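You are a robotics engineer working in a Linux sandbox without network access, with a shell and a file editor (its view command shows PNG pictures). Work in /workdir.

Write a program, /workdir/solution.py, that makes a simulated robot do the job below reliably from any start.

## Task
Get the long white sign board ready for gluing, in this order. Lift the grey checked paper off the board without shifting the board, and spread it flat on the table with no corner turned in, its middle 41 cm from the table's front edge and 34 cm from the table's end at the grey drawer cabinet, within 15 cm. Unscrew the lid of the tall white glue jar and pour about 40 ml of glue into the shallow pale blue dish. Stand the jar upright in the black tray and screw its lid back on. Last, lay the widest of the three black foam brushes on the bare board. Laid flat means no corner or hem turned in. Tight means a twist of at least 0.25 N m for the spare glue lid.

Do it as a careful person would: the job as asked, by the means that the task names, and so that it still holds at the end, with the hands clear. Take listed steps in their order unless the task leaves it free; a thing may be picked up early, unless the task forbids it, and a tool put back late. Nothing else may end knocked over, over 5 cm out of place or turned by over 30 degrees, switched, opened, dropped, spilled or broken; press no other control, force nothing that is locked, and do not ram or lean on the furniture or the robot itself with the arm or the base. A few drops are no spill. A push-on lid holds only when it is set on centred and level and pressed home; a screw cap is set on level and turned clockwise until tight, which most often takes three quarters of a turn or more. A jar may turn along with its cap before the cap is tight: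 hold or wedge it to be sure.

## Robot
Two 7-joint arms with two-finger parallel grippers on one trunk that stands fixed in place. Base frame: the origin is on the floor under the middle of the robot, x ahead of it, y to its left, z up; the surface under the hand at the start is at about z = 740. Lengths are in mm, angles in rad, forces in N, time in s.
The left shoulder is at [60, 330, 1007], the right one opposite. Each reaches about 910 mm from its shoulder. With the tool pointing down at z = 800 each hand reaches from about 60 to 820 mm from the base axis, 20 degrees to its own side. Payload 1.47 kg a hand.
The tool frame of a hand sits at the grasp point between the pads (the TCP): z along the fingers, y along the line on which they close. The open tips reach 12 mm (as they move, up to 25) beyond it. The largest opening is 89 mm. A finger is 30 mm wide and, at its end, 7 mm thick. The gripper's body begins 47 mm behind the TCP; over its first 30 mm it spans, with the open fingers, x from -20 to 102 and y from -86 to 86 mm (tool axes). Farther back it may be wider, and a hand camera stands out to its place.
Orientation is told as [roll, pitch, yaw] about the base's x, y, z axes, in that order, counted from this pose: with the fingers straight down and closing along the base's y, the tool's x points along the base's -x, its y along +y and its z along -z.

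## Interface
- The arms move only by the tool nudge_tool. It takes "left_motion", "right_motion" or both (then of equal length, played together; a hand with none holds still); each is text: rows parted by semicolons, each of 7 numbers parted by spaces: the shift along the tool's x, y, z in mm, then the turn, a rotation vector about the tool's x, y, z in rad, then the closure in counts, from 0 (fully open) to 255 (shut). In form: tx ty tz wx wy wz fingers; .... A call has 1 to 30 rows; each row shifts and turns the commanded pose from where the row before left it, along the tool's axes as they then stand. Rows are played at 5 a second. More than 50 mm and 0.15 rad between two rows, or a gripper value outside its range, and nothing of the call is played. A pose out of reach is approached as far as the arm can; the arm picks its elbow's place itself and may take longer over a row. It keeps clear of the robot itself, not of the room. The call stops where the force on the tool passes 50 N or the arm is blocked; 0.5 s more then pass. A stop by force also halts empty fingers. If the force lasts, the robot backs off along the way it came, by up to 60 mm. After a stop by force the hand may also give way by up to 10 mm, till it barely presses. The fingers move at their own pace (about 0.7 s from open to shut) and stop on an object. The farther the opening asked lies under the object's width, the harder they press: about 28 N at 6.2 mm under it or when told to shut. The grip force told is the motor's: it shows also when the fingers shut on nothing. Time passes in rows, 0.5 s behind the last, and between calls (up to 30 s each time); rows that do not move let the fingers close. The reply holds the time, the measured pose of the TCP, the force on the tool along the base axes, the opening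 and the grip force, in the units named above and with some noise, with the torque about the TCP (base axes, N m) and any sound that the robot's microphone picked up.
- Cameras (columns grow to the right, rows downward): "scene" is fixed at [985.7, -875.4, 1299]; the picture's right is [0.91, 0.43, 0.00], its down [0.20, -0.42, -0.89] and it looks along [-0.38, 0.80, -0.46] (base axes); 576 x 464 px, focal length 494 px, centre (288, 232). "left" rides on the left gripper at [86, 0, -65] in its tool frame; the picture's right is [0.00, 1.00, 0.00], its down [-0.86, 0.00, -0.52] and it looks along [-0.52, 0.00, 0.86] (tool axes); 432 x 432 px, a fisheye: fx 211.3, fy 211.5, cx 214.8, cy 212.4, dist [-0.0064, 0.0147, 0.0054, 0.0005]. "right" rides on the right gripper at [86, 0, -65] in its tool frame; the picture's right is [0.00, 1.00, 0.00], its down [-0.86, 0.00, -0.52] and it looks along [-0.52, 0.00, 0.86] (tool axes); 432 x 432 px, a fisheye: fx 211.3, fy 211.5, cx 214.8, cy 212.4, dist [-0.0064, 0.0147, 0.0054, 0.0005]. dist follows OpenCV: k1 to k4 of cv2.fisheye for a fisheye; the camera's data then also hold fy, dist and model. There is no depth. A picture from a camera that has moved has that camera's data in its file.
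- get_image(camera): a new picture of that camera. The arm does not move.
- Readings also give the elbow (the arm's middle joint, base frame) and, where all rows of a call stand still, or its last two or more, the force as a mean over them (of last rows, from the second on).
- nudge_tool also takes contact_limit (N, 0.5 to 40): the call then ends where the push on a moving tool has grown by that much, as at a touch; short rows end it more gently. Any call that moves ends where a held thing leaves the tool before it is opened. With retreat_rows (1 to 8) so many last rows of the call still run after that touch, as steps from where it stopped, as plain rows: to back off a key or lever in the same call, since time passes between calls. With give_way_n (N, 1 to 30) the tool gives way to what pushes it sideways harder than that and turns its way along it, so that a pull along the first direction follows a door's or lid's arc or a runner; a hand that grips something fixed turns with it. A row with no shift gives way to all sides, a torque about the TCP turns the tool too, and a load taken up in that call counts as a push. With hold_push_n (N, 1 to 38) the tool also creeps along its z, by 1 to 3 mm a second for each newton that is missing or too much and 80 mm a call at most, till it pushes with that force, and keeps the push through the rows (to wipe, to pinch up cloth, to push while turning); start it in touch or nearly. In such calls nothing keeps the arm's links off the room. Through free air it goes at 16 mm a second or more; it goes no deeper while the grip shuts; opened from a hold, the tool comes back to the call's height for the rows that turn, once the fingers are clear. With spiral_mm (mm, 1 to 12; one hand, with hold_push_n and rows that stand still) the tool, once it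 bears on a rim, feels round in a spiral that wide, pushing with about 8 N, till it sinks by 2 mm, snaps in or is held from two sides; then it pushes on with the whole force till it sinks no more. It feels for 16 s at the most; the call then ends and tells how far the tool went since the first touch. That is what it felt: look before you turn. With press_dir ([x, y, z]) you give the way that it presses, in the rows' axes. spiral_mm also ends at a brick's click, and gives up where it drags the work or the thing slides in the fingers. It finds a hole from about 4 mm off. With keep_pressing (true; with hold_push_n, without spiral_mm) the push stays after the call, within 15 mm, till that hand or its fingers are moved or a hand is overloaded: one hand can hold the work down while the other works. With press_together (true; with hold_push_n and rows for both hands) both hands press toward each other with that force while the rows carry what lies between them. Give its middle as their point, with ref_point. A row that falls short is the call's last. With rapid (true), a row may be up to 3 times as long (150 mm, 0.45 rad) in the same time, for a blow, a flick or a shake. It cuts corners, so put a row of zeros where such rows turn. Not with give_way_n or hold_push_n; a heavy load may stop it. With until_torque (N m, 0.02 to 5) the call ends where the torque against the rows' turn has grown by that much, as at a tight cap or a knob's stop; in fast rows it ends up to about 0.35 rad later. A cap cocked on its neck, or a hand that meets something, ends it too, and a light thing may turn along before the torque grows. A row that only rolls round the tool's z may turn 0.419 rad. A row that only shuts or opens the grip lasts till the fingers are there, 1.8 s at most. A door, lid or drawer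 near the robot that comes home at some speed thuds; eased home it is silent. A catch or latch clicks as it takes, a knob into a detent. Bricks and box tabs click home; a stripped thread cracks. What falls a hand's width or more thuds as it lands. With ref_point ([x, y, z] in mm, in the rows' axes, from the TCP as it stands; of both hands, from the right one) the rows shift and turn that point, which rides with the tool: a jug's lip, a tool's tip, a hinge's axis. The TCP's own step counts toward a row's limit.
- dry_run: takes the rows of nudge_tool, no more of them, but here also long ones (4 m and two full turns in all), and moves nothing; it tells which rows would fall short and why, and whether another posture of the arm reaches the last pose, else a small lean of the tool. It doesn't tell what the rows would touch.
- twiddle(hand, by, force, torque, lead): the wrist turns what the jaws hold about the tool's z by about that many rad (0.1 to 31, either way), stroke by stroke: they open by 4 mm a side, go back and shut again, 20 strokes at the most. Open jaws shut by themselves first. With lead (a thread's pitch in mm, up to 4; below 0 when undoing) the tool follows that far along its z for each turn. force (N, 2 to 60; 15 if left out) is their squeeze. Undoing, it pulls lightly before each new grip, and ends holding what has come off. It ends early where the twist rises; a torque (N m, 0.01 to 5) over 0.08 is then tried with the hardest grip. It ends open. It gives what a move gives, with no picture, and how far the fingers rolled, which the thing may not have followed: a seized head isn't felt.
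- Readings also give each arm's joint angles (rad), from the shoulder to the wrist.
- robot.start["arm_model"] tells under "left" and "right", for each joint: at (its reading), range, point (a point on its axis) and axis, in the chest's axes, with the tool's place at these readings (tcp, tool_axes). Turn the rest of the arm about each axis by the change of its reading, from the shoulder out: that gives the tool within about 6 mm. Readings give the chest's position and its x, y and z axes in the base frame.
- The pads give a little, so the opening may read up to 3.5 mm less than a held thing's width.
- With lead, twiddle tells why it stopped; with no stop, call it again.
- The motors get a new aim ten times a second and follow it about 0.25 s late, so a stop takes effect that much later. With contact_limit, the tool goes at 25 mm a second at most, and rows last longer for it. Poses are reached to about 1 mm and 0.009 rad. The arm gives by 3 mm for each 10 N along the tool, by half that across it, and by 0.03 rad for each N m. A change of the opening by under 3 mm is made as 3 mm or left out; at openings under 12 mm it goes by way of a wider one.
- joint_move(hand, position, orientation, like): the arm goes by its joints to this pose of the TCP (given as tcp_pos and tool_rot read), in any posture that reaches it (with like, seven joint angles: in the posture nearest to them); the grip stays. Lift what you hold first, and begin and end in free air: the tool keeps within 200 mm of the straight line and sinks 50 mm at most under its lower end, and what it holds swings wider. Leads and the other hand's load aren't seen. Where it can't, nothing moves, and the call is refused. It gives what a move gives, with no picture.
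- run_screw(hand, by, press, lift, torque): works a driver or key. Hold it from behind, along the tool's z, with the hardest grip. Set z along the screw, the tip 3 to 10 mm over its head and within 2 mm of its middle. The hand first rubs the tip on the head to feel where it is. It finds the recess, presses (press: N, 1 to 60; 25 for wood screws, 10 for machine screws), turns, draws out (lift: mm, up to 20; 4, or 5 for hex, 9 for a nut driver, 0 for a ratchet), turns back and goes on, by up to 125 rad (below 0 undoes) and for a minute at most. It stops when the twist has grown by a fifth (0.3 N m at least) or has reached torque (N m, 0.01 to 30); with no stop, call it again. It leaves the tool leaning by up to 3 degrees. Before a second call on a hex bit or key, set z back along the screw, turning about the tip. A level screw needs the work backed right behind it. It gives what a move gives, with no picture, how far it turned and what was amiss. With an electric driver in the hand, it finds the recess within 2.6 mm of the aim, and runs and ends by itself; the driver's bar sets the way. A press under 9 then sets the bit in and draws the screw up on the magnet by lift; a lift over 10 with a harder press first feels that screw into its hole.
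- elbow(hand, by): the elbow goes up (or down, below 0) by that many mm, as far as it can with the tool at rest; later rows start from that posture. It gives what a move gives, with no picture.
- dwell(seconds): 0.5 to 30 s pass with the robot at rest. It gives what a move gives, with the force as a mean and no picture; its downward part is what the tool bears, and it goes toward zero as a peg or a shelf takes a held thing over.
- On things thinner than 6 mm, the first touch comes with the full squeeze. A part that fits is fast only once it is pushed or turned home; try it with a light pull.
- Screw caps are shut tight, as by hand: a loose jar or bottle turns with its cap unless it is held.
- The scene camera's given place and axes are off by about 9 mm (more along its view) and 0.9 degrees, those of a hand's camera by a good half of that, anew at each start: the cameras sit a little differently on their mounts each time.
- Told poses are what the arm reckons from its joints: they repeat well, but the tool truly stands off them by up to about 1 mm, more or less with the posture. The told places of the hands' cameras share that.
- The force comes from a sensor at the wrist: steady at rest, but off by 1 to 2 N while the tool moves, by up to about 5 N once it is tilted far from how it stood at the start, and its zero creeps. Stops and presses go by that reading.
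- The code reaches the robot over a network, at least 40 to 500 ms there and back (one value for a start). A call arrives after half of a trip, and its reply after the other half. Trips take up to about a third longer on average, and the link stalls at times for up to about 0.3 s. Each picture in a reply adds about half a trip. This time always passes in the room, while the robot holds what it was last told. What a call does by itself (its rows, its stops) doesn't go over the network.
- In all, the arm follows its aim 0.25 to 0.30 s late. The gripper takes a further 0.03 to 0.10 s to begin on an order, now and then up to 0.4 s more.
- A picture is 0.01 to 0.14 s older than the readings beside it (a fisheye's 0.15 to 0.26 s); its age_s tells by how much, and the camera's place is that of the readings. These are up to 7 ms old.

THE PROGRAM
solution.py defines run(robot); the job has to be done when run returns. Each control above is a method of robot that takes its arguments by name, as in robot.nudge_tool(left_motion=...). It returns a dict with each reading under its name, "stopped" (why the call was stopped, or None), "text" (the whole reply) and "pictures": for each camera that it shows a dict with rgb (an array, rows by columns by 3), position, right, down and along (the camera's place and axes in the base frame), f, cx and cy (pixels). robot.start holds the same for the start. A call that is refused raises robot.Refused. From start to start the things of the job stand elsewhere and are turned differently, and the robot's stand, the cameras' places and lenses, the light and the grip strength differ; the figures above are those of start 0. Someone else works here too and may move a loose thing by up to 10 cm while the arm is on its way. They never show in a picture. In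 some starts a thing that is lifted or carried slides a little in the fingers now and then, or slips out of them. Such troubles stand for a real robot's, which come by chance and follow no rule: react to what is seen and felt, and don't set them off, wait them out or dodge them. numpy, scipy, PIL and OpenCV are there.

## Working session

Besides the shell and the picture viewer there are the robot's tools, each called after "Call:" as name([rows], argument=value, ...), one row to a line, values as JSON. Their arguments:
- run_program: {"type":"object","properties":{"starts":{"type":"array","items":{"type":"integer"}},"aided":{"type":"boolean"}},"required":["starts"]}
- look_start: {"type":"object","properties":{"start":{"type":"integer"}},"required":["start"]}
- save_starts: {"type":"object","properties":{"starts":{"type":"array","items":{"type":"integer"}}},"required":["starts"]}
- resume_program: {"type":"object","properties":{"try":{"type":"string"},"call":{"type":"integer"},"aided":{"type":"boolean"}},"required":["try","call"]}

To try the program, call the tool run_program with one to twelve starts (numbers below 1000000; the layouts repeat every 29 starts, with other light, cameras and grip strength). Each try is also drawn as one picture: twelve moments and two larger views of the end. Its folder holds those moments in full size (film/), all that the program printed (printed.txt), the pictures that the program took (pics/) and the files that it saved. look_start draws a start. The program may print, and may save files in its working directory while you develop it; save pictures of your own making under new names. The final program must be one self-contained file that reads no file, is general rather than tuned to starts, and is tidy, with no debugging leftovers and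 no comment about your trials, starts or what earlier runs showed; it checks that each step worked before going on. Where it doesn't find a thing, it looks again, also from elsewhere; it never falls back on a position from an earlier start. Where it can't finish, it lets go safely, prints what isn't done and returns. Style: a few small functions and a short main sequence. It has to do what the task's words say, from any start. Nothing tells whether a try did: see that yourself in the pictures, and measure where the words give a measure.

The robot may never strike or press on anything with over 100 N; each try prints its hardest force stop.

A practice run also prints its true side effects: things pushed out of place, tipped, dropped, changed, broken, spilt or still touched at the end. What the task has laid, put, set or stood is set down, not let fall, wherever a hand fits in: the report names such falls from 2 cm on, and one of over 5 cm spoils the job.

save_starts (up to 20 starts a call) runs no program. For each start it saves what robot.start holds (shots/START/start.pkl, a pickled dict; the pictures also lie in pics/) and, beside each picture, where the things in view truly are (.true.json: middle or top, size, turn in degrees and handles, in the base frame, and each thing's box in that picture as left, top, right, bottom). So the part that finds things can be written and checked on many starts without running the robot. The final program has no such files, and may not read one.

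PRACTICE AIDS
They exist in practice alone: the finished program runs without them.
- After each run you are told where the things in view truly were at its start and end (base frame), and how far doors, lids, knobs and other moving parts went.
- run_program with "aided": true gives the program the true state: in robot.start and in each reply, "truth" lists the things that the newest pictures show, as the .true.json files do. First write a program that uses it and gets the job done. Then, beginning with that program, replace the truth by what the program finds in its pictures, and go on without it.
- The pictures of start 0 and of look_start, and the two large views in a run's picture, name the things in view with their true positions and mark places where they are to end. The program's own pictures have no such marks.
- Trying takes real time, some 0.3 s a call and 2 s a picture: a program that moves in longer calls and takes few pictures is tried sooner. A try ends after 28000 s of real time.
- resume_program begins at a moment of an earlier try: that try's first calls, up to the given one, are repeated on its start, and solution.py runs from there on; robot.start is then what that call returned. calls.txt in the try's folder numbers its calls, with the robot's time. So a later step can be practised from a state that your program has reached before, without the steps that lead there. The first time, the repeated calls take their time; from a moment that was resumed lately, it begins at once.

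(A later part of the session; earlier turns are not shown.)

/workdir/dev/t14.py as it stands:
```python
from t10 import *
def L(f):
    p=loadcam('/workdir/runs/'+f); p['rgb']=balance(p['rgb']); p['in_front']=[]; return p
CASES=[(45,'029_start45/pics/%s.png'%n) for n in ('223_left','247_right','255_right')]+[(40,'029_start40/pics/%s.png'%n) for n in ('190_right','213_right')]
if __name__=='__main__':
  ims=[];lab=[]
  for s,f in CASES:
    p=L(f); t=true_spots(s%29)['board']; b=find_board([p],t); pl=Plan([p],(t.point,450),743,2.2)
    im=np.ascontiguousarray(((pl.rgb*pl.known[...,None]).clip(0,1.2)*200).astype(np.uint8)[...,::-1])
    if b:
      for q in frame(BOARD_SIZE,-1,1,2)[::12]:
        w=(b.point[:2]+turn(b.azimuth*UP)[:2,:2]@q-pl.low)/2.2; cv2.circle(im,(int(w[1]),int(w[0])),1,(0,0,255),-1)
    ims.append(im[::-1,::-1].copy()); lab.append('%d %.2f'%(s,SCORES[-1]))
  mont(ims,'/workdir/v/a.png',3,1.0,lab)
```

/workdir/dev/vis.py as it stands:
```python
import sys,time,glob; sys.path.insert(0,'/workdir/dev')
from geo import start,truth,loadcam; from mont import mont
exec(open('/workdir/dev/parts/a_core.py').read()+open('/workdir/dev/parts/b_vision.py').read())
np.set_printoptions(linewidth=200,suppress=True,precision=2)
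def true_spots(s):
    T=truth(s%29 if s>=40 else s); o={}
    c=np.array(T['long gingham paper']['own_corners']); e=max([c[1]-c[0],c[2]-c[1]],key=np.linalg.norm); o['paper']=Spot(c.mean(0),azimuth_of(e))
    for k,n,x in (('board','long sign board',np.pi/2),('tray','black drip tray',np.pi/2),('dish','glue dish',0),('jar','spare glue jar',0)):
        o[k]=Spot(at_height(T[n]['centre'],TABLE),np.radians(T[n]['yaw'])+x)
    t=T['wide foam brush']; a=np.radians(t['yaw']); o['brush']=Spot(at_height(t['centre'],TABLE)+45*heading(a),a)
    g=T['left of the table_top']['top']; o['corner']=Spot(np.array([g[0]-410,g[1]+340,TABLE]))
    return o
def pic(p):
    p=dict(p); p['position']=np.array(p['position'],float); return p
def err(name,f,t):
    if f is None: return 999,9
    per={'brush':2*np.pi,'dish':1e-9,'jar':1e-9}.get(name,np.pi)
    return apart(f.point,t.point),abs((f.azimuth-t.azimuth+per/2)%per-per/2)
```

```bash
cd /workdir; sed -n 1,420p dev/parts/c_steps.py
```

```text
# ---------------------------------------------------------------- the bench

def log(bench, tag, *values):  # AID
    print("%6.1f #%d %s" % (bench.robot.now, bench.robot.n, tag), *[np.round(v, 2) if isinstance(v, (float, np.ndarray)) else v for v in values])  # AID


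def view_pose(point, distance, azimuth, lean):
    """The pose from which the hand's camera has point at that distance, well clear of the fingers."""
    rot = pointing(azimuth, lean)
    return point - rot @ (CAMERA_MOUNT + distance * np.array([-0.3, 0.0, 0.95])), rot


class Bench:
    """The two hands and what is known of the table."""

    def __init__(self, robot):
        self.robot = robot
        self.hands = [Hand(robot, "left"), Hand(robot, "right")]
        self.holder = self.turner = None
        self.spots, self.overview = {}, []
        self.jar_open = self.brush_laid = False
        self.setbacks, self.tilted, self.dice = 0, 0.0, np.random.default_rng(0)

    def other(self, hand):
        return self.hands[hand is self.hands[0]]

    def free_hands(self):
        return [hand for hand in self.hands if hand.holds != "jar"]

    def find(self, name, pictures, near=None):
        return (find_open_jar if name == "jar" and self.jar_open else FINDERS[name])(pictures, near)

    def things(self, jar=True):
        """What stands in the arms' way, as cylinders."""
        own = [("dish", DISH_RADIUS, DISH_TOP)] + jar * [("jar", JAR_RADIUS, TRAY_FLOOR + LID_ON_JAR)]
        return [[*self.spots[name].point[:2], radius, top] for name, radius, top in own if name in self.spots]

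    def go(self, options, things=(), width=OPEN, alone=True):
        """Takes the hand of the best option to the first pose of its path, with the other hand out of the way.

        After setbacks, other good options get their turn.
        """
        options = [(hand, cost + 0.2 * self.setbacks * self.dice.random(), path) for hand, cost, path in options]
        for hand, path, posture in rank(options, things, width)[:5]:
            if alone and self.other(hand) in self.free_hands():
                self.park(self.other(hand))
            try:
                hand.travel(path[0], posture)
                return hand, path
            except self.robot.Refused:
                continue
        raise Trouble("no arm finds a way there")

    def park(self, hand):
        end = self.spots["corner"].point[1] - 90 if hand.holds else np.inf
        spot = np.array([400.0 if hand.holds else 300.0, min(hand.sign * 600, end), TRAVEL + 80])
        if np.linalg.norm(hand.p - spot) > 10:
            self.go([(hand, abs(way - 0.6), [(spot, pointing(hand.sign * way))]) for way in (0.6, 0.0, 1.2, -0.6)], alone=False)

    def look(self, hand):
        picture = dict(self.robot.get_image(camera=hand.side)["pictures"][hand.side])
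        picture["rgb"] = balance(picture["rgb"])
        picture["position"] = np.array(picture["position"]) - hand.rot @ hand.camera_error
        picture["in_front"] = hand.balls(6) + self.other(hand).balls()
        return picture

    def survey(self, *names):
        """Looks for things over the whole table, and from other places again for those that do not show."""
        left, right = self.hands
        views = ((right, 430, -330, 0.1), (left, 430, 650, 0.1), (right, 740, -230, 0.55),
                 (right, 430, -480, 0.1), (left, 740, 250, 0.55), (left, 430, 130, 0.1))
        for shift in (0, 90, -90):
            self.overview = []
            for hand, x, y, lean in views:
                if hand in self.free_hands():
                    rot = pointing(shift / 300, lean)
                    self.go([(hand, 0, [(np.array([x, y + shift, TABLE + 420]) - rot @ CAMERA_MOUNT, rot)])], alone=False)
                    self.overview.append(self.look(hand))
            found = {name: self.find(name, self.overview) for name in names}
            log(self, "survey", np.array(SCORES[-len(names):]), *[self.robot.miss(name, spot) for name, spot in found.items()])  # AID
            self.spots.update({name: spot for name, spot in found.items() if spot})
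            names = [name for name in names if not found[name]]
            if not names:
                return
        raise Trouble("the %s is not to be seen" % names[0])

    def locate(self, name, distance=280.0):
        """Looks at a thing from close by, and if it does not show, from farther off and from other sides."""
        for farther, swing in ((0, 0.0), (110, 0.6), (110, -0.6)):
            point, options = self.spots[name].point, []
            for hand, lean in itertools.product(self.free_hands(), (0.1, 0.25, 0.5, 0.7, 0.9)):
                azimuth = azimuth_of(point - hand.arm.shoulder) + swing
                cost = abs(lean - 0.25) + apart(point, hand.arm.shoulder) / 1000
                options.append((hand, cost, [view_pose(point, distance + farther, azimuth, lean)]))
            if self.glance(self.go(options, self.things())[0], name):
                return self.spots[name]
        self.survey(name)
        return self.spots[name]

    def glance(self, hand, name):
        """Looks for a thing from where the hand is."""
        spot = self.find(name, [self.look(hand)], self.spots[name])
        log(self, "glance", hand.side, self.robot.miss(name, spot), SCORES[-1])  # AID
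        if spot:
            self.spots[name] = spot
        return spot

    def confirm(self, hand, name, within=15.0):
        """Makes sure that a thing is still where it was last seen."""
        point, seen = self.spots[name].point, self.glance(hand, name)
        if not seen or apart(seen.point, point) > within:
            raise Trouble("the %s is not where it was" % name)
        return seen

    def free_places(self, near, gap):
        """Points of the bare table round near, nearest first, that have a gap to everything on it."""
        plan = Plan(self.overview, (near, 280), TABLE, 4.0)
        rgb = plan.blur(plan.rgb, 3)
        bare = plan.known & (brightness(rgb) > 0.6) & (np.ptp(rgb, axis=2) < 0.08)
        gaps = ndimage.distance_transform_edt(bare) * plan.cell
        taken = [(self.spots[name].point, radius) for name, radius in (("dish", DISH_RADIUS), ("tray", 70), ("paper", 130))]
        for radius, azimuth in itertools.product((50, 90, 130, 180), np.arange(12) * np.pi / 6):
            point = at_height(near, TABLE) + radius * heading(azimuth)
            cell = tuple(np.int32((point[:2] - plan.low) / plan.cell))
            if min(gaps[cell], *[apart(point, centre) - size for centre, size in taken]) > gap:
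                yield point


# ---------------------------------------------------------------- paper

PINCH, PINCH_INSET = 26.0, 20.0


def tip_pose(point, azimuth, lean):
    """The pose in which the lowest edge of the shut fingers lies on point."""
    rot = pointing(azimuth, lean)
    return point - rot @ [-15 * np.sign(lean), 0, 24], rot


def pinch(hand, take, effort):
    """Gathers a small fold between the fingers while their tips bear on the sheet; a wider one with more effort."""
    hand.opening = PINCH + 6 * effort
    hand.move(above(take, 12))
    hand.touch(above(take, -12))
    hand.fingers(*[hand.opening] * 3, *np.linspace(hand.opening, SHUT, 8), SHUT, SHUT, SHUT,
                 hold_push_n=min(6 + effort, 8), press_dir=(hand.rot.T @ -UP).tolist())


def move_paper(bench):
    """Pinches the paper up by one edge and lets it spring open at its place, unless it lies there."""
    paper, goal = bench.locate("paper", 330), bench.spots["corner"].point + PAPER_GOAL
    if apart(paper.point, goal) < 90:
        return True
    options, carry = [], TABLE + 135
    for hand, quarter, lean, azimuth in itertools.product(bench.hands, range(4), np.arange(0, 0.85, 0.1), (-0.3, 0.0, 0.3)):
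        back, side = PAPER_SIZE[quarter % 2] / 2 - PINCH_INSET, paper.azimuth + quarter * np.pi / 2
        take = tip_pose(at_height(paper.point, BOARD_TOP) - back * heading(side), side, lean)
        lay = tip_pose(goal - back * heading(azimuth), azimuth, lean)
        options.append((hand, lean + 0.3 * (quarter % 2 == 0) + abs(azimuth), [raised(take, carry), take, raised(take, carry), raised(lay, carry), lay]))
    hand, (_, take, lift, over, lay) = bench.go(options, bench.things(), PINCH)
    bench.confirm(hand, "paper", 30)
    pinch(hand, take, min(bench.setbacks, 3))
    hand.move(lift, step=10)
    log(bench, "paper lifted", hand.side, hand.width, take[1][:, 2])  # AID
    if hand.width < 0.7:
        raise Trouble("the paper did not come along")
    hand.carry("paper")
    hand.move(over, above(lay, 14), step=18, swing=0.07)
    bench.spots["paper"] = Spot(goal)
    hand.touch(above(lay, -12), 2)
    hand.release(14, 22, 30, 30)
    hand.move(above(lay, 60), step=10)
    log(bench, "let go")  # AID


# ---------------------------------------------------------------- taking the jar

HOLD_LEAN, HOLD_HEIGHT, HOLD_SHORT = np.pi / 2 - 0.175, 59.0, 10.0
CARRY = DISH_TOP + 20 + HOLD_HEIGHT
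LID_GRIP, LID_OPENING, STROKE, PITCH = LID_ON_JAR + 9, 65.0, 0.8, 3.0


def hold_pose(foot, azimuth):
    """A level hand round the body of a standing jar."""
    return foot + HOLD_HEIGHT * UP - HOLD_SHORT * heading(azimuth), pointing(azimuth, HOLD_LEAN)


def pour_pose(hand, dish, azimuth, tilt):
    """The held jar tilted with its lip over the middle of the dish."""
    along = heading(azimuth)
    lip = (JAR_HEIGHT - HOLD_HEIGHT) * np.sin(tilt) + 22 * np.cos(tilt) - 5
    p = at_height(dish, CARRY) - hand.sign * lip * np.cross(UP, along) - HOLD_SHORT * along
    return p, turn(-hand.sign * tilt * along) @ pointing(azimuth, HOLD_LEAN)


def lid_path(holder, foot, azimuth):
    """Over the lid, then round it at both ends of a stroke, with the camera away from the hand that holds the jar."""
    p, middle = foot + LID_GRIP * UP, azimuth + 0.15 * holder.sign
    return [(at_height(p, TRAVEL), pointing(middle))] + [(p, pointing(middle + way * STROKE / 2)) for way in (-1, 1)]


def hold_azimuths(hand):
    return -hand.sign * np.arange(0.7, 2.4, 0.2)


def lid_rooms(bench, holder, foot):
    paths = [lid_path(holder, foot, azimuth) for azimuth in hold_azimuths(holder)]
    return rehearse(bench.other(holder).arm, paths, bench.things(jar=False), LID_OPENING)[0]


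def plan_hold(bench, holder, foot):
    """The best way for this hand to hold a jar that stands there, with pouring and the tray in mind: room, azimuth, posture."""
    dish, tray, azimuths = bench.spots["dish"].point, at_height(bench.spots["tray"].point, TRAY_FLOOR), hold_azimuths(holder)
    pairs, paths = list(itertools.product(azimuths, azimuths)), []
    for first, last in pairs:
        take, stand = hold_pose(foot, first), hold_pose(tray, last)
        pours = [pour_pose(holder, dish, (first + last) / 2, tilt) for tilt in (0, 1.7, 0)]
        paths.append([take, raised(take, CARRY), *pours, raised(stand, CARRY), stand])
    rooms, postures = rehearse(holder.arm, paths, bench.things(jar=False), 2 * JAR_RADIUS)
    only_passing = bench.jar_open and foot[2] < TRAY_FLOOR
    lids = np.ones(len(azimuths)) if only_passing else lid_rooms(bench, holder, foot)
    rooms = np.minimum(rooms, np.minimum.outer(lids, lid_rooms(bench, holder, tray)).ravel())
    best = np.argmax(rooms - [0.02 * (abs(first - last) + abs(abs(first) - 1.5)) for first, last in pairs])
    return rooms[best], pairs[best][0], postures[best]


def sight(bench, hand, name):
    """Finds the jar or its lid from above in three views, which also show how the hand's camera is off."""
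    over, options = at_height(bench.spots[name].point, TRAVEL), []
    for swing in (0, -0.8, 0.8):
        first, last = (pointing(azimuth_of(over - hand.arm.shoulder) + swing + way) for way in (-0.55, 0.55))
        options += [(hand, 0.1 * abs(swing), [(over + aside * first[:, 1], first), (over, first), (over, last)]) for aside in (-65, 65)]
    effects, points = [], []
    for pose in bench.go(options)[1]:
        if points:
            hand.move(pose)
        spot = bench.confirm(hand, name, 35)
        ray = spot.point + (LID_HEIGHT if name == "lid" else LID_ON_JAR) * UP - hand.p - hand.rot @ CAMERA_MOUNT
        effects.append(np.hstack([np.eye(2), hand.rot[:2] - np.outer(ray[:2] / ray[2], hand.rot[2])]))
        points.append(spot.point[:2].copy())
    fit, scatter = np.linalg.lstsq(np.vstack(effects), np.hstack(points), rcond=None)[:2]
    if scatter.sum() > 4 or np.linalg.norm(fit[2:]) > 40:
        raise Trouble("the views of the %s do not agree" % name)
    spot.point[:2] = fit[:2]
    hand.camera_error += fit[2:]
    log(bench, "calibrated", hand.camera_error, scatter, bench.robot.miss(name, spot))  # AID
    return spot.point


def grip_lid(hand, pose):
    """Comes down round the lid and grips it. Gives the force that was read with nothing held."""
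    hand.opening = LID_OPENING
    hand.move(above(pose, 32), within=0.6)
    if hand.touch(pose):
        raise Trouble("the fingers do not get round the lid")
    idle = hand.feel()
    hand.grip(2 * LID_RADIUS, "lid")
    return idle


def shift_jar(bench, place):
    """Carries the shut jar by its lid to a place where a hand gets at its body."""
    hand = min(bench.hands, key=lambda hand: apart(hand.arm.shoulder, bench.spots["jar"].point))
    take = sight(bench, hand, "jar") + LID_GRIP * UP, hand.rot
    lay = place + LID_GRIP * UP, hand.rot
    grip_lid(hand, take)
    hand.carry("jar")
    hand.move(above(take, 40), above(lay, 40), above(lay, 15), step=10)
    hand.touch(above(lay, -8), 2)
    hand.release(56, LID_OPENING, OPEN)
    bench.spots["jar"] = Spot(place)


def choose_hold(bench):
    """Chooses the hand that is to hold the jar, after shifting the shut jar if it stands badly for both."""
    jar, plans = bench.spots["jar"].point, []
    hands, others = ([bench.holder], []) if bench.tilted or bench.jar_open else (bench.hands, bench.free_places(jar, JAR_RADIUS + 20))
    for place in (jar, *itertools.islice(others, 24)):
        plans += [(*plan_hold(bench, hand, place), hand, place) for hand in hands]
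        room, azimuth, posture, holder, place = max(plans, key=lambda plan: plan[0] + 0.1 * (plan[4] is jar))
        if room > 0.33:
            break
    if room < 0:
        raise Trouble("no hand gets at the jar")
    log(bench, "hold plan", holder.side, room, azimuth, place - jar)  # AID
    if place is not jar:
        shift_jar(bench, place)
    return holder, azimuth, posture


def hold_jar(bench):
    """One hand takes hold of the jar's body where it stands, unless it has it; the other is to turn the lid."""
    if bench.holder and bench.holder.holds:
        return
    if bench.setbacks:
        bench.locate("jar", 330)
    holder, azimuth, posture = choose_hold(bench)
    turner = bench.other(holder)
    take = hold_pose(sight(bench, turner, "jar"), azimuth)
    bench.park(turner)
    holder.travel(above(take, LID_ON_JAR + 40 - HOLD_HEIGHT), posture)
    if holder.touch(take):
        raise Trouble("the fingers do not get round the jar")
    holder.move(take, within=0.7)
    holder.grip(2 * JAR_RADIUS - 1, "jar")
    holder.carry("jar")
    bench.holder, bench.turner = holder, turner


# ---------------------------------------------------------------- the lid

def roll_rows(angle, opening, sink=0.0, swing=0.28):
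    """Rows that turn a hand about its fingers' axis, clockwise from above for a positive angle."""
    count = int(abs(angle) / swing) + 1
    return [(UP * sink / count, UP * angle / count, opening)] * count


def regrip_rows(angle, sink=0.0):
    return [(STILL, STILL, LID_OPENING)] + roll_rows(angle, LID_OPENING, sink) + [(STILL, STILL, 54.0), (STILL, STILL, SHUT)]


def lid_resists(turner, idle, rows=()):
    """Plays rows, then pulls the gripped lid up by 3 mm and tells whether the jar holds it back."""
    stopped = turner.play([*rows, (-3 * UP, STILL, SHUT)] + [(STILL, STILL, SHUT)] * 3)
    if stopped:
        raise Trouble(stopped)
    turner.expect(2 * LID_RADIUS, "lid")
    return (idle - turner.force)[2] > 1.5


def over_jar(bench, end):
    """The turning hand looks at the held jar from above. Gives its pose round the lid, at that end of a stroke."""
    holder, turner = bench.holder, bench.turner
    bench.go([(turner, 0, lid_path(holder, bench.spots["jar"].point, holder.azimuth))])
    return lid_path(holder, bench.confirm(turner, "jar", 8).point, holder.azimuth)[end]


def unscrew(bench):
    """Turns the lid back stroke by stroke till it comes away."""
    if bench.jar_open:
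        return True
    hold_jar(bench)
    turner, rows = bench.turner, []
    idle = grip_lid(turner, over_jar(bench, 1))
    for _ in range(20):
        held = lid_resists(turner, idle, rows + roll_rows(-STROKE, SHUT, -PITCH * STROKE / (2 * np.pi)))
        if (idle - turner.force)[2] < 2.6: log(bench, "pull", _, turner.width, turner.force - idle, turner.p[2])  # AID
        if not held and not turner.touch(above(turner.pose, 16), 6):
            turner.expect(2 * LID_RADIUS, "lid")
            turner.carry("lid")
            bench.jar_open = True
            turner.rise()
            return True
        rows = [(3 * UP, STILL, SHUT)] + regrip_rows(STROKE)
    raise Trouble("the lid does not come off")


def fetch_lid(bench):
    """Picks the lid up from the table, with the other hand off the jar meanwhile."""
    turner = bench.turner
    step_back(bench)
    bench.locate("lid")
    p = sight(bench, turner, "lid") + (LID_HEIGHT + LID_GRIP - LID_ON_JAR) * UP
    options = [(turner, 0, [(at_height(p, TRAVEL), pointing(azimuth)), (p, pointing(azimuth))]) for azimuth in np.arange(12) * np.pi / 6]
    grip_lid(turner, bench.go(options, bench.things(), LID_OPENING)[1][1])
    turner.carry("lid")
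    turner.rise()


def land(hand, pose):
    """Lowers the load from a little over pose till it bears on something, and gives the hand's height."""
    hand.move(above(pose, 24), within=0.5)
    hand.touch(above(pose, -12))
    return hand.p[2]


def seat_lid(bench):
    """Sets the lid on the jar's neck, where it sinks lower than on the rim, and grips it anew."""
    turner, seat = bench.turner, above(over_jar(bench, 2), PITCH)
    rim = land(turner, (seat[0] + 6 * seat[1][:, 1], seat[1]))
    turner.move(above(turner.pose, 8), step=8)
    bench.look(bench.holder)  # AID
    if land(turner, seat) > rim - 5:
        log(bench, "on the rim", rim - seat[0][2], turner.p - seat[0]); bench.robot.tell("spare glue lid", "spare glue jar")  # AID
        rim = max(rim, turner.p[2])
        turner.fingers(SHUT, SHUT, SHUT, hold_push_n=8, spiral_mm=6)
    log(bench, "lid set", rim - seat[0][2], turner.p - seat[0])  # AID
    if turner.p[2] > max(rim - 5, seat[0][2] + 2.5):
        step_back(bench)
        set_down(bench, turner)
        raise Trouble("the lid does not go on")
    turner.release(56, LID_OPENING)
    bench.spots["lid"] = Spot(at_height(seat[0], TABLE))
    turner.move(seat, step=4, within=0.7)
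    idle = turner.feel()
    turner.grip(2 * LID_RADIUS, "lid")
    bench.jar_open = False
    return idle


def lid_is_tight(turner, free_moment):
    """Turns on by very little at a time and reads the twist."""
    for _ in range(6):
        turner.play(roll_rows(0.03, SHUT) + [(STILL, STILL, SHUT)] * 2)
        if (turner.moment - free_moment)[2] > 0.36:
            return True
    return False


def tighten(bench):
    """Turns the gripped lid clockwise stroke by stroke. Gives the angle after which it was tight, or None."""
    turner, free_moment, turned = bench.turner, bench.turner.moment, 0.0
    while turned < 11:
        start = turner.rot
        sink = min(PITCH * STROKE / (2 * np.pi), turner.p[2] - TRAY_FLOOR - LID_GRIP)
        stopped = turner.play(roll_rows(STROKE, SHUT, sink, 0.1), until_torque=0.45)
        turner.expect(2 * LID_RADIUS, "lid")
        tight = stopped and lid_is_tight(turner, free_moment)
```

```bash
cd /workdir; sed -n 420,700p dev/parts/c_steps.py; cat dev/parts/z_aid.py; cat dev/parts/x_paper.py dev/parts/x_quiet.py dev/parts/x_dump.py; cp -r dev/parts dev/parts_v5
```

```text
        tight = stopped and lid_is_tight(turner, free_moment)
        stroke = Rotation.from_matrix(start.T @ turner.rot).as_rotvec()[2]
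        turned += max(stroke, 0.2)
        if stopped: log(bench, "screw", turned, turner.p[2], turner.width, turner.moment - free_moment)  # AID
        if tight:
            return turned
        turner.play(regrip_rows(-stroke))
    return None


def screw_on(bench):
    """Screws the lid on tight and takes both hands off the jar. A lid that sits askew is taken off again."""
    if bench.jar_open and not bench.turner.holds:
        fetch_lid(bench)
    hold_jar(bench)
    turner, fresh = bench.turner, bench.jar_open
    idle = seat_lid(bench) if fresh else grip_lid(turner, over_jar(bench, 2))
    turned = tighten(bench)
    bench.look(bench.holder); bench.robot.tell("spare glue lid")  # AID
    sound = turned and turned > 2.5 * fresh and lid_resists(turner, idle)
    turner.release(56, LID_OPENING)
    if not sound:
        unscrew(bench)
        return False
    bench.park(turner)
    set_down(bench, bench.holder)
    return True


# ---------------------------------------------------------------- carrying the open jar

JAR_TILTS = (40, 50, 55, 60, 63, 67, 71, 76, 82, 90, 96)
JAR_KEEPS = (160, 146, 137, 126, 118, 106, 94, 76, 56, 29, 10)


def pour_options(bench, dish):
    holder = bench.holder
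    return [(holder, 0.1 * abs(azimuth - holder.azimuth),
             [raised(holder.pose, CARRY)] + [pour_pose(holder, dish, azimuth, tilt) for tilt in (0, 1.7)])
            for azimuth in hold_azimuths(holder)]


def stand_options(bench, tray):
    holder, foot, options = bench.holder, at_height(tray, TRAY_FLOOR), []
    for azimuth, room in zip(hold_azimuths(holder), lid_rooms(bench, holder, foot)):
        stand = hold_pose(foot, azimuth)
        if room > 0:
            options.append((holder, 0.05 * abs(azimuth - holder.azimuth) - 2 * room, [raised(holder.pose, CARRY), raised(stand, CARRY), stand]))
    return options


def watch(bench, point, aside, height):
    """The turning hand's camera looks at point past the jar that hangs over it."""
    holder, along = bench.holder, heading(bench.holder.azimuth)
    in_the_way = [[*(holder.p - back * along)[:2], 70, CARRY + 130] for back in (90, 190)]
    in_the_way += [[*(point - holder.sign * side * np.cross(UP, along))[:2], 35, CARRY + 45] for side in (0, 50, 90)]
    options = []
    for offset, twist, up in itertools.product((0, -0.4, 0.4), (-1.8, -1.57, -1.2, 1.2, 1.57, 1.8), (height, height + 40)):
        azimuth = holder.azimuth + aside + offset
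        rot = pointing(azimuth + twist)
        pose = at_height(point, TABLE + up) + 0.68 * up * heading(azimuth) - rot @ CAMERA_MOUNT, rot
        options.append((bench.turner, abs(offset) + up / 100 + 0.3 * abs(twist), [pose]))
    bench.go(options, bench.things(jar=False) + in_the_way, 2 * LID_RADIUS)


def bring_jar(bench, name, options):
    """Carries the jar over the dish or the tray and has the other hand see that this is still there."""
    hold_jar(bench)
    holder, point = bench.holder, bench.spots[name].point
    bench.park(bench.turner)
    path = rank(options(bench, point), bench.things(jar=False), 2 * JAR_RADIUS, from_here=True)[0][1]
    holder.move(*path[:2], step=14, swing=0.07)
    for aside, height in ((0, 190), (0.9, 280), (-0.9, 280)):
        watch(bench, point, aside, height)
        seen = bench.glance(bench.turner, name)
        if seen and not aside and apart(seen.point, point) < 20:
            return seen.point
        if seen:
            raise Trouble("the %s has been moved" % name)
    bench.survey(name)
    raise Trouble("the %s has been moved" % name)


def pour(bench):
    """Tips the jar by small steps till the puddle shows how much has run, then by the angle that gives the rest."""
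    holder, dish = bench.holder, bring_jar(bench, "dish", pour_options)
    azimuth = holder.azimuth

    def tip(degrees, seconds):
        holder.move(pour_pose(holder, dish, azimuth, np.radians(degrees)), swing=0.06)
        bench.robot.dwell(seconds=seconds)
        ml = glue_in_dish(bench.look(bench.turner), dish)
        if ml and seconds > 1: log(bench, "puddle", degrees, ml, SCORES[-1])  # AID
        return ml

    try:
        for bench.tilted in np.arange(max(bench.tilted, 45), JAR_TILTS[-1], 3):
            poured = tip(bench.tilted, 0.8)
            if poured > 1 and (poured := tip(bench.tilted, 2.5)) > 7:
                break
        else:
            raise Trouble("no glue shows in the dish")
        keep = np.interp(bench.tilted, JAR_TILTS, JAR_KEEPS) - max(GLUE_ML - poured, 0)
        bench.tilted = np.interp(keep, JAR_KEEPS[::-1], JAR_TILTS[::-1])
        tip(bench.tilted, 5)
        if tip(45, 2) < 22:
            raise Trouble("there is too little glue in the dish")
    finally:
        holder.move(pour_pose(holder, dish, azimuth, 0), swing=0.1)
    return True


def stand_jar(bench):
    """Sets the jar down in the tray, lets it find its feet and grips it anew."""
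    holder, foot = bench.holder, at_height(bring_jar(bench, "tray", stand_options), TRAY_FLOOR)
    stand = hold_pose(foot, holder.azimuth)
    bench.turner.rise()
    holder.move(raised(stand, CARRY), above(stand, 25), step=8)
    if not holder.touch(above(stand, -8), 2):
        raise Trouble("the jar does not come to stand")
    bench.spots["jar"] = Spot(foot)
    holder.release(58, 62, 66)
    holder.move(stand, within=0.7)
    holder.grip(2 * JAR_RADIUS - 1, "jar")
    holder.carry("jar")
    return True


# ---------------------------------------------------------------- brush

BRUSH_OPENING, HANDLE, BRUSH_ENDS = 36.0, 10.0, (-100.0, 65.0)


def brush_pose(brush, flip, lean):
    """The fingers round a lying brush's handle, a little behind its neck."""
    return tip_pose(brush.point + 3 * UP - 25 * heading(brush.azimuth), brush.azimuth + flip, lean)


def on_board(point, board):
    return np.all(np.abs(turn(-board.azimuth * UP) @ (point - board.point))[:2] < np.array(BOARD_SIZE) / 2)


def lay_options(hand, take, brush, board):
    """The ways within reach to lay a brush on the board, once it is gripped in the pose take."""
    options = []
    for way, skew, along, sway in itertools.product((0, np.pi), (0, -0.4, 0.4, -0.75, 0.75), (-130, -65, 0, 65, 130), (0, -0.3, 0.3)):
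        azimuth = board.azimuth + way + skew
        neck = at_height(board.point, BOARD_TOP) + along * heading(board.azimuth) + 12 * heading(azimuth)
        swing = turn(sway * heading(azimuth)) @ turn((azimuth - brush.azimuth) * UP)
        lay = neck + swing @ (take[0] - brush.point), swing @ take[1]
        if hand.arm.excess(above(lay, 60)) < -10:
            options.append((hand, abs(skew) + 2 * abs(sway) + abs(along) / 500, [above(lay, 60), lay]))
    return options


def move_brush(bench):
    """Takes the brush by its handle and lays it on the board, unless it has been laid there."""
    board, brush = bench.locate("board", 400), bench.locate("brush")
    if bench.brush_laid and all(on_board(brush.point + end * heading(brush.azimuth), board) for end in BRUSH_ENDS):
        return True
    brush.point[2], options = BOARD_TOP if on_board(brush.point, board) else TABLE, []
    for hand, flip, lean in itertools.product(bench.hands, (0, np.pi), (0, 0.3, 0.5)):
        take = brush_pose(brush, flip, lean)
        costs = [option[1] for option in lay_options(hand, take, brush, board)]
        if len(costs) > 3:
            options.append((hand, lean + min(costs), [above(take, 130), take]))
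    hand, (lift, take) = bench.go(options, bench.things(), BRUSH_OPENING)
    lays = lay_options(hand, take, brush, board)
    take = take[0] + at_height(bench.confirm(hand, "brush").point - brush.point, 0), take[1]
    hand.opening = BRUSH_OPENING
    hand.move(above(take, 20))
    hand.touch(take)
    hand.grip(HANDLE, "brush")
    hand.carry("brush")
    bench.brush_laid = False
    hand.move(lift, step=12)
    lay = bench.go(lays, bench.things(), HANDLE)[1][1]
    bench.spots["brush"] = Spot(at_height(lay[0], TABLE))
    hand.move(above(lay, 20))
    hand.touch(above(lay, -8), 2)
    log(bench, "brush down", hand.width, hand.p - lay[0])  # AID
    hand.release(15, 15, 15)
    bench.brush_laid, hand.opening = True, 22.0
    hand.move((hand.p - 40 * hand.rot[:, 2], hand.rot), step=8)


# ---------------------------------------------------------------- the job

def look_round(bench):
    bench.survey("corner", "paper", "tray", "dish", "jar", "brush")
    bench.spots["board"] = bench.spots["paper"]
    return True


def in_the_air(bench, hand):
    """Whether the hand bears a load that does not stand on anything."""
    standing = hand is bench.holder and hand.holds == "jar" and hand.p[2] < TRAY_FLOOR + HOLD_HEIGHT + 3
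    return hand.holds and not standing


def set_down(bench, hand):
    """Lowers any load onto the bare table, lets go and takes the hand up."""
    if in_the_air(bench, hand):
        place = next(bench.free_places(hand.p, 40), hand.p)
        hand.move((at_height(place, hand.p[2]), hand.rot), step=14)
        hand.touch(raised(hand.pose, TABLE + 15), 2)
        bench.spots[hand.holds] = Spot(at_height(place, TABLE))
    if hand.width > 0.7 and hand.p[2] < TRAVEL - 25:
        hand.release(*np.linspace(hand.width + 4, min(hand.width + 34, OPEN), 4))
    hand.rise()


def step_back(bench):
    """Frees the hands for a new attempt; only the loose lid and the lifted open jar stay in them."""
    for hand in sorted(bench.hands, key=lambda hand: hand is bench.holder):
        if not (bench.jar_open and in_the_air(bench, hand)):
            set_down(bench, hand)
        if hand in bench.free_hands():
            bench.park(hand)


def insist(bench, step, tries=7):
    """Repeats a step till it reports that its work is done."""
    bench.setbacks, reason, failed = 0, "it does not stay as it should", False
    for _ in range(tries):
        try:
            if failed:
                step_back(bench)
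            failed = False
            if step(bench):
                return
        except (Trouble, bench.robot.Refused) as trouble:
            log(bench, "TROUBLE " + step.__name__, str(trouble)[:200])  # AID
            bench.setbacks, reason, failed = bench.setbacks + 1, str(trouble), True
            if isinstance(trouble, Dropped):
                bench.spots[trouble.name] = Spot(at_height(trouble.point, TABLE))
    raise Trouble(reason)


def let_go(bench):
    """Leaves both hands empty and clear of the table."""
    for hand in sorted(bench.hands, key=lambda hand: hand is bench.holder):
        try:
            set_down(bench, hand)
            bench.park(hand)
        except (Trouble, bench.robot.Refused) as trouble:
            print("The %s hand is not clear: %s" % (hand.side, trouble))


STEPS = ((look_round, "find the things"), (move_paper, "spread the paper on the table"), (unscrew, "unscrew the lid"),
         (pour, "pour the glue"), (stand_jar, "stand the jar in the tray"), (screw_on, "screw the lid on"),
         (move_brush, "lay the brush on the board"))


def run(robot):
    robot = Logged(robot)  # AID
    bench = Bench(robot)
    for index, (step, _) in enumerate(STEPS):
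        if step.__name__ in SKIP: continue  # AID
        try:
            insist(bench, step)
        except Trouble as trouble:
            print("Not done (%s): %s." % (trouble, ", ".join(words for _, words in STEPS[index:])))
            break
    let_go(bench)


WATCHED = ("long gingham paper", "long sign board", "spare glue jar", "spare glue lid", "glue dish", "black drip tray", "wide foam brush")


class Logged:
    def __init__(s, robot):
        s.r = robot; s.start = robot.start; s.Refused = robot.Refused; s.now = 0.0; s.n = 0; s.last = {}; s.truth = {}
    def tell(s, *names):
        for n in names:
            t = s.truth.get(n, {}); print('      true', n, t.get('centre'), t.get('yaw'), t.get('tilt'), t.get('foot_top_z'))
    def miss(s, name, spot):
        if spot is None: return name + ':NONE'
        t = s.truth.get(dict(paper=WATCHED[0], board=WATCHED[1], jar=WATCHED[2], lid=WATCHED[3], dish=WATCHED[4], tray=WATCHED[5], brush=WATCHED[6]).get(name))
        if t is None: return '%s@(%.0f %.0f)' % (name, *spot.point[:2])
        c = np.array(t['centre']) + (45 * heading(np.radians(t['yaw'])) if name == 'brush' else 0)
        return '%s(%+.1f %+.1f)' % (name, *(spot.point - c)[:2])
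    def __getattr__(s, name):
        f = getattr(s.r, name)
        def call(**kw):
            reply = f(**kw); s.n += 1; s.now = reply.get('time_s', s.now)
            st = reply.get('stopped')
            if st and 'changed by as much' not in st and 'torque grew' not in st: print('   call', s.n, name, 'STOP', st[:200])
            for k, v in reply.items():
                if 'sound' in k or 'hear' in k or 'micro' in k: print('   call', s.n, k, v)
            for t in (reply.get('truth') or []) if 'left_tcp_pos' in reply else []:
                if t['name'] in WATCHED and 'centre' in t:
                    s.truth[t['name']] = t
                    c = np.array(t['centre']); now = [c]
                    for side in ('left', 'right'):
                        rot = Rotation.from_euler("xyz", reply[side + "_tool_rot"]).as_matrix() @ STRAIGHT_DOWN
                        now.append((c - reply[side + '_tcp_pos']) @ rot)
                    old = s.last.get(t['name']); s.last[t['name']] = now
                    if old is not None and min(np.linalg.norm(a - b) for a, b in zip(old, now)) > (60 if 'paper' in t['name'] else 2.5):
                        k = 1 + (np.linalg.norm(now[2]) < np.linalg.norm(now[1]))
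                        print('   call %d %s MOVED %s' % (s.n, name, t['name']), old[0], '->', c, 'tilt', t.get('tilt'), 'in hand', np.round(old[k], 0), '->', np.round(now[k], 0))
            return reply
        return call
SKIP=()

def show(robot, tag):
    for t in robot.get_image(camera="scene")["truth"]:
        if "paper" in t["name"]:
            c = np.array(t["own_corners"]); print(tag, t["lies_open"], "top", t["top_z"], np.linalg.norm((c - np.roll(c, 1, 0))[:, :2], axis=1).round().astype(int), c[:, 2])
_log = log
def log(bench, tag, *v):
    if tag == "let go": return show(bench.robot, "   PAPER")
    if tag == "glance":
        v = v[1:]; bench.robot.buf = bench.robot.__dict__.get("buf", "") + " %s %.2f" % (v[0], v[1]); return
    if bench.robot.__dict__.get("buf"): print("      saw" + bench.robot.buf); bench.robot.buf = ""
    _log(bench, tag, *v)

import builtins
def print(*a, **k):
    text = " ".join(str(v) for v in a)
    with open("log.txt", "a") as f: f.write(text + "\n")
    if any(w in text for w in ("TROUBLE", "STOP", "Not done", "not clear", "heard", "PAPER")) and "it sank" not in text: builtins.print(text[:150])

def run(robot):
    robot = Logged(robot); robot.start = {**robot.start, **MODEL, **robot.dwell(seconds=0.5)}
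    b = Bench(robot); holder = min(b.hands, key=lambda h: abs(h.rot[2, 2])); holder.opening = SHUT
    azimuth = holder.azimuth
    side = at_height(holder.p, 740) + [-130, 0, 0]
    holder.move(pour_pose(holder, side, azimuth, 0.5), step=15, swing=0.06)
    holder.move(pour_pose(holder, side, azimuth, 2.0), swing=0.04); robot.dwell(seconds=12)
    holder.move(pour_pose(holder, side, azimuth, 0.7), swing=0.1)
```

```bash
cd /workdir; cat dev/fake.py; cat dev/t18.py; cat dev/ed.py
```

```text
import sys,time,io,contextlib; sys.path.insert(0,'/workdir/dev')
from geo import start,truth
import vis
exec(open('/workdir/solution.py').read())
np.set_printoptions(linewidth=200,suppress=True,precision=2)
class Refused(Exception): pass
import os; KEYS=os.environ.get('KEYS','TROUBLE,hold plan').split(',')
CLUT=[(643,-439,75,36),(737,-430,40,119),(818,-412,55,115),(1025,155,42,92),(910,-440,48,45)]
class Fake:
    Refused=Refused
    def __init__(s,n,rng=None):
        s.start=start(n); s.W={k:Spot(v.point.copy(),v.azimuth) for k,v in vis.true_spots(n).items()}
        off=s.W['corner'].point-[225,510,740]; s.clut=np.array([[x+off[0],y+off[1],r,740+h] for x,y,r,h in CLUT])
        s.A={k:Kinematics(s.start,k) for k in('left','right')}; s.q={k:np.array(s.start[k+'_joint angles']) for k in s.A}
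        s.w={k:89. for k in s.A}; s.held={k:None for k in s.A}; s.t=0; s.lid=6.2; s.lidoff=False; s.tilt=0; s.mz=0; s.gap=99; s.fz=0; s.rng=rng; s.moved=set(); s.calls=0
    def fk(s,k):
        p,r,j,_=s.A[k].forward(s.q[k][None]); return p[0],r[0],j
    def reply(s,stopped=None):
        o={'stopped':stopped,'time_s':s.t}; s.calls+=1
        for k in s.A:
            p,r,_=s.fk(k); o.update({k+'_tcp_pos':p,k+'_tool_rot':Rotation.from_matrix(r@STRAIGHT_DOWN).as_euler('xyz'),k+'_joint angles':s.q[k],k+'_width':s.w[k],
                k+'_ft_force':[0,0,-4. if s.held[k]=='lid' and s.lid>0 else 0],k+'_moment':[0,0,0.5 if s.held[k]=='lid' and s.lid>=6.2 else 0]})
        return o
    def mover(s,k,p):
        if s.rng is None: return
        for name in ('jar','brush','dish','tray'):
            need={'dish':s.held[k]=='jar' and s.lidoff and s.tilt<0.5,'tray':s.held[k]=='jar' and s.tilt>1}.get(name,not any(s.held.values()) and s.tilt==0 if name=='jar' else s.tilt>1 and not any(s.held.values()))
            if name not in s.moved and need and apart(p,s.W[name].point)<200 and p[2]<1000:
                s.moved.add(name)
                if s.rng.random()<0.5:
                    for _ in range(30):
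                        c=s.W[name].point+s.rng.uniform(40,100)*heading(s.rng.uniform(0,6.3)); R=dict(jar=30,brush=70,dish=53,tray=80)
                        if c[0]>s.W['corner'].point[0]+R[name]*.7 and all(apart(c,s.W[o].point)>R[name]+R[o] for o in R if o!=name) and all(apart(c,t)>t[2]+R[name] for t in s.clut) and not np.all(np.abs(turn(-s.W['board'].azimuth*UP)@(c-s.W['board'].point))[:2]<np.array(BOARD_SIZE)/2+R[name]):
                            print('   ** moved',name,s.W[name].point,c); s.W[name].point=c; break
    def nudge_tool(s,left_motion=None,right_motion=None,**o):
        k='left' if left_motion else 'right'; p,r,_=s.fk(k); s.t+=0.8
        for row in (left_motion or right_motion).split(';'):
            v=np.array(row.split(),float); assert np.linalg.norm(v[:3])<=50 and np.linalg.norm(v[3:6])<=(0.419 if abs(v[3])+abs(v[4])<1e-6 else 0.15),v
            s.t+=0.2; p2,r2=p+r@v[:3],r@turn(v[3:6]); h=s.held[k]; stop=None
            floor={'jar':(744 if apart(p2,s.W['tray'].point)<60 else 740)+59,'shut':740+LID_GRIP,'lid':744+LID_GRIP+(3 if apart(p2,s.W['jar'].point)<3 else 12) if s.lidoff and apart(p2,s.W['jar'].point)<30 else 0}.get(h,740+24*-r2[2,2])
            if 'contact_limit' in o and p2[2]<floor and v[:3]@r.T@UP<0: p2[2]=floor; stop='changed by as much'
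            p,r=p2,r2; q,j,ok=s.A[k].solve(s.q[k][None],p[None],r[None],12); s.q[k]=q[0]
            s.gap=min(s.gap,clearance(p[None],r[None],j,s.w[k],s.clut)[0]); s.mover(k,p)
            w=np.interp(v[6],[0,50,100,150,200,230,255],[88.8,72,54.1,36.8,18.9,9.9,0])
            if h=='lid' and not s.lidoff:
                s.lid+=v[5]
                if s.lid>=6.2: s.lid=6.2; stop='torque' if 'until_torque' in o else None
                if s.lid<=0 and p[2]>740+LID_GRIP+15: s.lidoff=True; s.lid=0
            if h=='lid' and not s.lidoff and apart(p,s.W['jar'].point)>12 or h=='lid' and s.lid>5 and p[2]>744+LID_GRIP+12: s.held[k]=h='shut'
            if h=='jar': s.tilt=max(s.tilt,np.arccos(np.clip(r[2,0]/.985,-1,1))); s.W['jar'].point=at_height(p+10*heading(azimuth_of(r[:,2])),740)
            if h=='shut': s.W['jar'].point=at_height(p,740)
            if h in('paper','brush'): s.W[h].point=at_height(p+r@s.rel[0],740); s.W[h].azimuth=azimuth_of(r@s.rel[1])
            size={'jar':55,'lid':50,'shut':50,'paper':1.6,'brush':10}
            if h and w>size[h]:
                if h=='lid' and s.lidoff and apart(p,s.W['jar'].point)<9: s.lidoff=False
                s.held[k]=h=None
            if not h:
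                c='jar' if apart(p,s.W['jar'].point)<20 and r[2,2]>-.3 and p[2]<820 else 'lid' if apart(p,s.W['jar'].point)<8 and p[2]<865 else 'brush' if apart(p,s.W['brush'].point)<50 and p[2]<790 else 'paper' if apart(p,s.W['paper'].point)<160 and p[2]<790 else None
                if c and w<size[c]:
                    s.held[k]=h=c
                    if c in s.W: s.rel=((s.W[c].point-p)@r,heading(s.W[c].azimuth)@r)
            s.w[k]=size[h] if h else w
            if stop: return s.reply(stop)
        return s.reply()
    def joint_move(s,hand,position,orientation,like):
        r=Rotation.from_euler('xyz',orientation).as_matrix()@STRAIGHT_DOWN; q,j,ok=s.A[hand].solve(np.array([like]),np.array([position]),r[None],40)
        if not ok[0]: raise Refused('no way')
        s.q[hand]=q[0]; s.t+=3; s.mover(hand,np.array(position)); return s.reply()
    def dwell(s,seconds): s.t+=seconds; return s.reply()
def setup(F):
    for name in FINDERS: FINDERS[name]=(lambda name:lambda pics,near=None:(SCORES.append(1),Spot(F.W[name].point.copy(),F.W[name].azimuth))[1])(name)
    Bench.look=lambda b,h:None
    Bench.find=lambda b,name,pics,near=None:(SCORES.append(1),Spot(at_height(F.W[name].point,near.point[2] if near else 740),F.W[name].azimuth))[1]
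    globals()['glue_in_dish']=lambda p,d:max(0,100-np.interp(np.degrees(F.tilt),JAR_TILTS,JAR_KEEPS))
    def free(b,near,gap):
        def box(p,sp,size): return np.linalg.norm((np.abs((turn(-sp.azimuth*UP)@(p-sp.point))[:2])-np.array(size)/2).clip(0))
        for radius,az in itertools.product((50,90,130,180),np.arange(12)*np.pi/6):
            p=at_height(near,TABLE)+radius*heading(az); W=F.W
            if min(box(p,W['tray'],TRAY_SIZE),box(p,W['paper'],PAPER_SIZE),box(p,W['board'],BOARD_SIZE),box(p,W['brush'],(200,50)),apart(p,W['dish'].point)-53,p[0]-W['corner'].point[0],*[apart(p,c)-c[2] for c in F.clut])>gap: yield p
    Bench.free_places=free
if __name__=='__main__':
    seed=int(sys.argv[1]); ns=[int(a) for a in sys.argv[2:]] or range(29)
    for n in ns:
        F=Fake(n,np.random.default_rng(seed*100+n) if seed else None); setup(F); t0=time.time(); buf=io.StringIO()
        with contextlib.redirect_stdout(buf): run(F)
        L=buf.getvalue().splitlines()
        if len(ns)==1: print('\n'.join(L))
        print(n,'t%.0f calls %d cpu%.0f gap%.0f'%(F.t,F.calls,time.time()-t0,F.gap),*[l.split(None,2)[2][:60] for l in L if any(w in l for w in KEYS)],*[l for l in L if 'Not done' in l or 'not clear' in l],sep=' | ',flush=True)
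from t14 import *
fs=[f for f in sorted(glob.glob('/workdir/runs/055_start67/pics/*.png')) if 'right' in f or 'left' in f]
ims=[]
for f in fs[-4:-2]+fs[2:3]:
    p=loadcam(f); p['rgb']=balance(p['rgb']); p['in_front']=[]
    pl=Plan([p],(np.array([385.,-150,0]),150),750,0.75); ims.append(np.ascontiguousarray((((pl.rgb*pl.known[...,None]).clip(0,1.2)**0.6)*215).astype(np.uint8)[::-1,::-1,::-1]))
mont(ims,'/workdir/v/a.png',3,1.0,[os.path.basename(f) for f in fs[-4:-2]+fs[2:3]])
def box(p,sp,size): return np.linalg.norm((np.abs((turn(-sp.azimuth*UP)@(p-sp.point))[:2])-np.array(size)/2).clip(0))
for s in range(29):
    t=true_spots(s); b=t['brush']; R=turn(b.azimuth*UP)[:2,:2]
    head=patch((0,65),(-25,25),3)@R.T+b.point[:2]; han=patch((-100,0),(-5,5),3)@R.T+b.point[:2]
    g=lambda P:(min(box(at_height(q,740),t['tray'],TRAY_SIZE) for q in P),min(apart(q,t['dish'].point)-52.5 for q in P),min(apart(q,t['jar'].point)-28 for q in P))
    a=np.array([g(head),g(han)]).round()
    if a.min()<25: print(s,'head tray/dish/jar',a[0],'handle',a[1])
class Ed:
    def __init__(e,name): e.p='/workdir/dev/'+name; e.s=open(e.p).read()
    def __enter__(e): return e
    def __exit__(e,t,*a):
        if t is None: open(e.p,'w').write(e.s)
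    def rep(e,a,b,n=1):
        assert e.s.count(a)==n,(a,e.s.count(a)); e.s=e.s.replace(a,b)
    def between(e,a,b,new):
        i=e.s.index(a); j=e.s.index(b,i) if b else len(e.s); e.s=e.s[:i]+new+e.s[j:]
```

View /workdir/v/a.png

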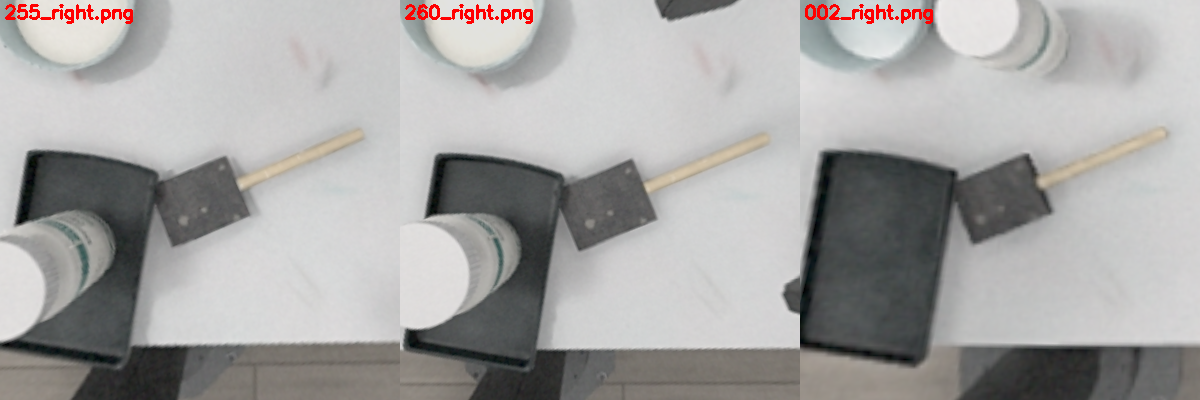

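```bash
cd /workdir; ls runs/055_start59; sed -n 1,200p runs/055_start59/log.txt | cut -c1-260 | tail -42; sed -n 148,175p runs/055_start59/calls.txt | cut -c1-330
```

```text
calls.txt
film
film.png
log.txt
pics
printed.txt
solution.py
 250.6 #108 puddle 45 45.37 (42.5, 51.4, 0.71)
   call 113 joint_move STOP stopped (left hand): the held thing left the tool; the commanded pose is now the measured one
   call 113 heard thud
   call 113 joint_move MOVED spare glue lid [ 401.  390. 1034.] -> [456. 316. 754.] tilt 5 in hand [ 0.  0. 16.] -> [-29. -26. 301.]
 267.1 #113 TROUBLE stand_jar the lid slipped out of the fingers
   call 114 nudge_tool MOVED spare glue lid [456. 316. 754.] -> [454. 318. 747.] tilt 0 in hand [-29. -26. 301.] -> [-28. -21. 309.]
      saw tray(+1.4 +0.2) 0.83 lid(+0.3 +0.5) 0.87 lid(+1.2 +0.6) 1.00 lid(+1.1 +0.5) 1.08 lid(+0.6 +1.1) 1.08
 320.5 #139 calibrated [-1.37  1.92  5.78] [0.] lid(+0.4 +0.3)
 337.2 #147 hold plan right 0.53 1.3 [0. 0. 0.]
      saw jar(+0.5 +0.4) 0.88 jar(+0.4 +0.4) 0.89 jar(+0.3 -0.5) 0.93
 349.4 #154 calibrated [-2.27  2.21  6.  ] [0.] jar(+1.1 -0.2)
   call 155 joint_move MOVED spare glue lid [ 262. -321.  954.] -> [ 401.  390. 1038.] tilt 0 in hand [-1. -0. 16.] -> [ 0.  1. 12.]
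 353.8 #155 TROUBLE screw_on it found no way there; nothing moved
      saw jar(+0.7 +3.2) 0.74
 356.5 #157 hold plan right 0.39 1.5 [0. 0. 0.]
   call 159 joint_move MOVED spare glue lid [ 401.  390. 1038.] -> [ 301. -238.  960.] tilt 0 in hand [ 0.  1. 12.] -> [ 0. -0. 10.]
      saw jar(+0.9 -0.3) 0.90 jar(+1.0 -0.2) 0.92 jar(+1.1 -0.3) 0.89
 371.8 #165 calibrated [-2.03  2.27  5.35] [0.] jar(+1.1 -0.2)
   call 166 joint_move MOVED spare glue lid [ 263. -318.  960.] -> [ 401.  390. 1052.] tilt 1 in hand [-0. -0.  9.] -> [-0.  0. -2.]
 376.2 #166 TROUBLE screw_on it found no way there; nothing moved
      saw jar(+0.9 +3.1) 0.99
 379.3 #168 hold plan right 0.35 1.1 [0. 0. 0.]
      saw jar(+1.2 +0.2) 0.87 jar(+1.1 -0.5) 0.90 jar(+1.3 -0.1) 0.93
 395.1 #176 calibrated [-2.28  2.53  6.63] [0.13] jar(+1.0 +0.1)
   call 177 joint_move MOVED spare glue lid [ 265. -318.  973.] -> [ 401.  390. 1056.] tilt 0 in hand [ 0.  0. -3.] -> [ 0.  0. -6.]
 399.5 #177 TROUBLE screw_on it found no way there; nothing moved
      saw jar(+0.8 +3.4) 0.70
 402.2 #179 hold plan right 0.33 1.5 [0. 0. 0.]
      saw jar(+1.2 -0.1) 0.89 jar(+1.2 +0.3) 0.93 jar(+0.6 +0.4) 0.88
 416.0 #187 calibrated [-2.07  1.84  6.05] [0.05] jar(+0.7 -0.3)
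 441.1 #197 TROUBLE screw_on the left hand fell short
   call 198 joint_move STOP stopped (left hand): the held thing left the tool; the commanded pose is now the measured one
   call 198 heard thud
 444.9 #198 TROUBLE screw_on the lid slipped out of the fingers
   call 199 heard thud, thud
      saw lid:NONE 0.31 lid:NONE 0.26 lid:NONE 0.30
 491.6 #224 survey [0.55] lid(+229.4 +157.0)
      saw lid:NONE 0.37
 500.2 #228 TROUBLE screw_on the lid is not where it was
      saw lid:NONE 0.48 lid(+235.9 +152.4) 0.56 lid:NONE 0.43
 526.4 #239 TROUBLE screw_on the lid is not where it was
Not done (the lid is not where it was): screw the lid on, lay the brush on the board.
148 341.1 s joint_move
149 343.3 s nudge_tool
150 343.7 s get_image
151 345.6 s nudge_tool
152 346.1 s get_image
153 349.4 s nudge_tool
154 349.8 s get_image
155 353.8 s joint_move
156 356.5 s joint_move
157 357.0 s get_image
158 360.2 s joint_move
159 363.5 s joint_move
160 365.7 s nudge_tool
161 366.2 s get_image
162 368.1 s nudge_tool
163 368.5 s get_image
164 371.8 s nudge_tool
165 372.3 s get_image
166 376.2 s joint_move
167 379.3 s joint_move
168 379.8 s get_image
169 383.4 s joint_move
170 386.7 s joint_move
171 388.9 s nudge_tool
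172 389.3 s get_image
173 391.4 s nudge_tool
174 391.9 s get_image
175 395.1 s nudge_tool
```

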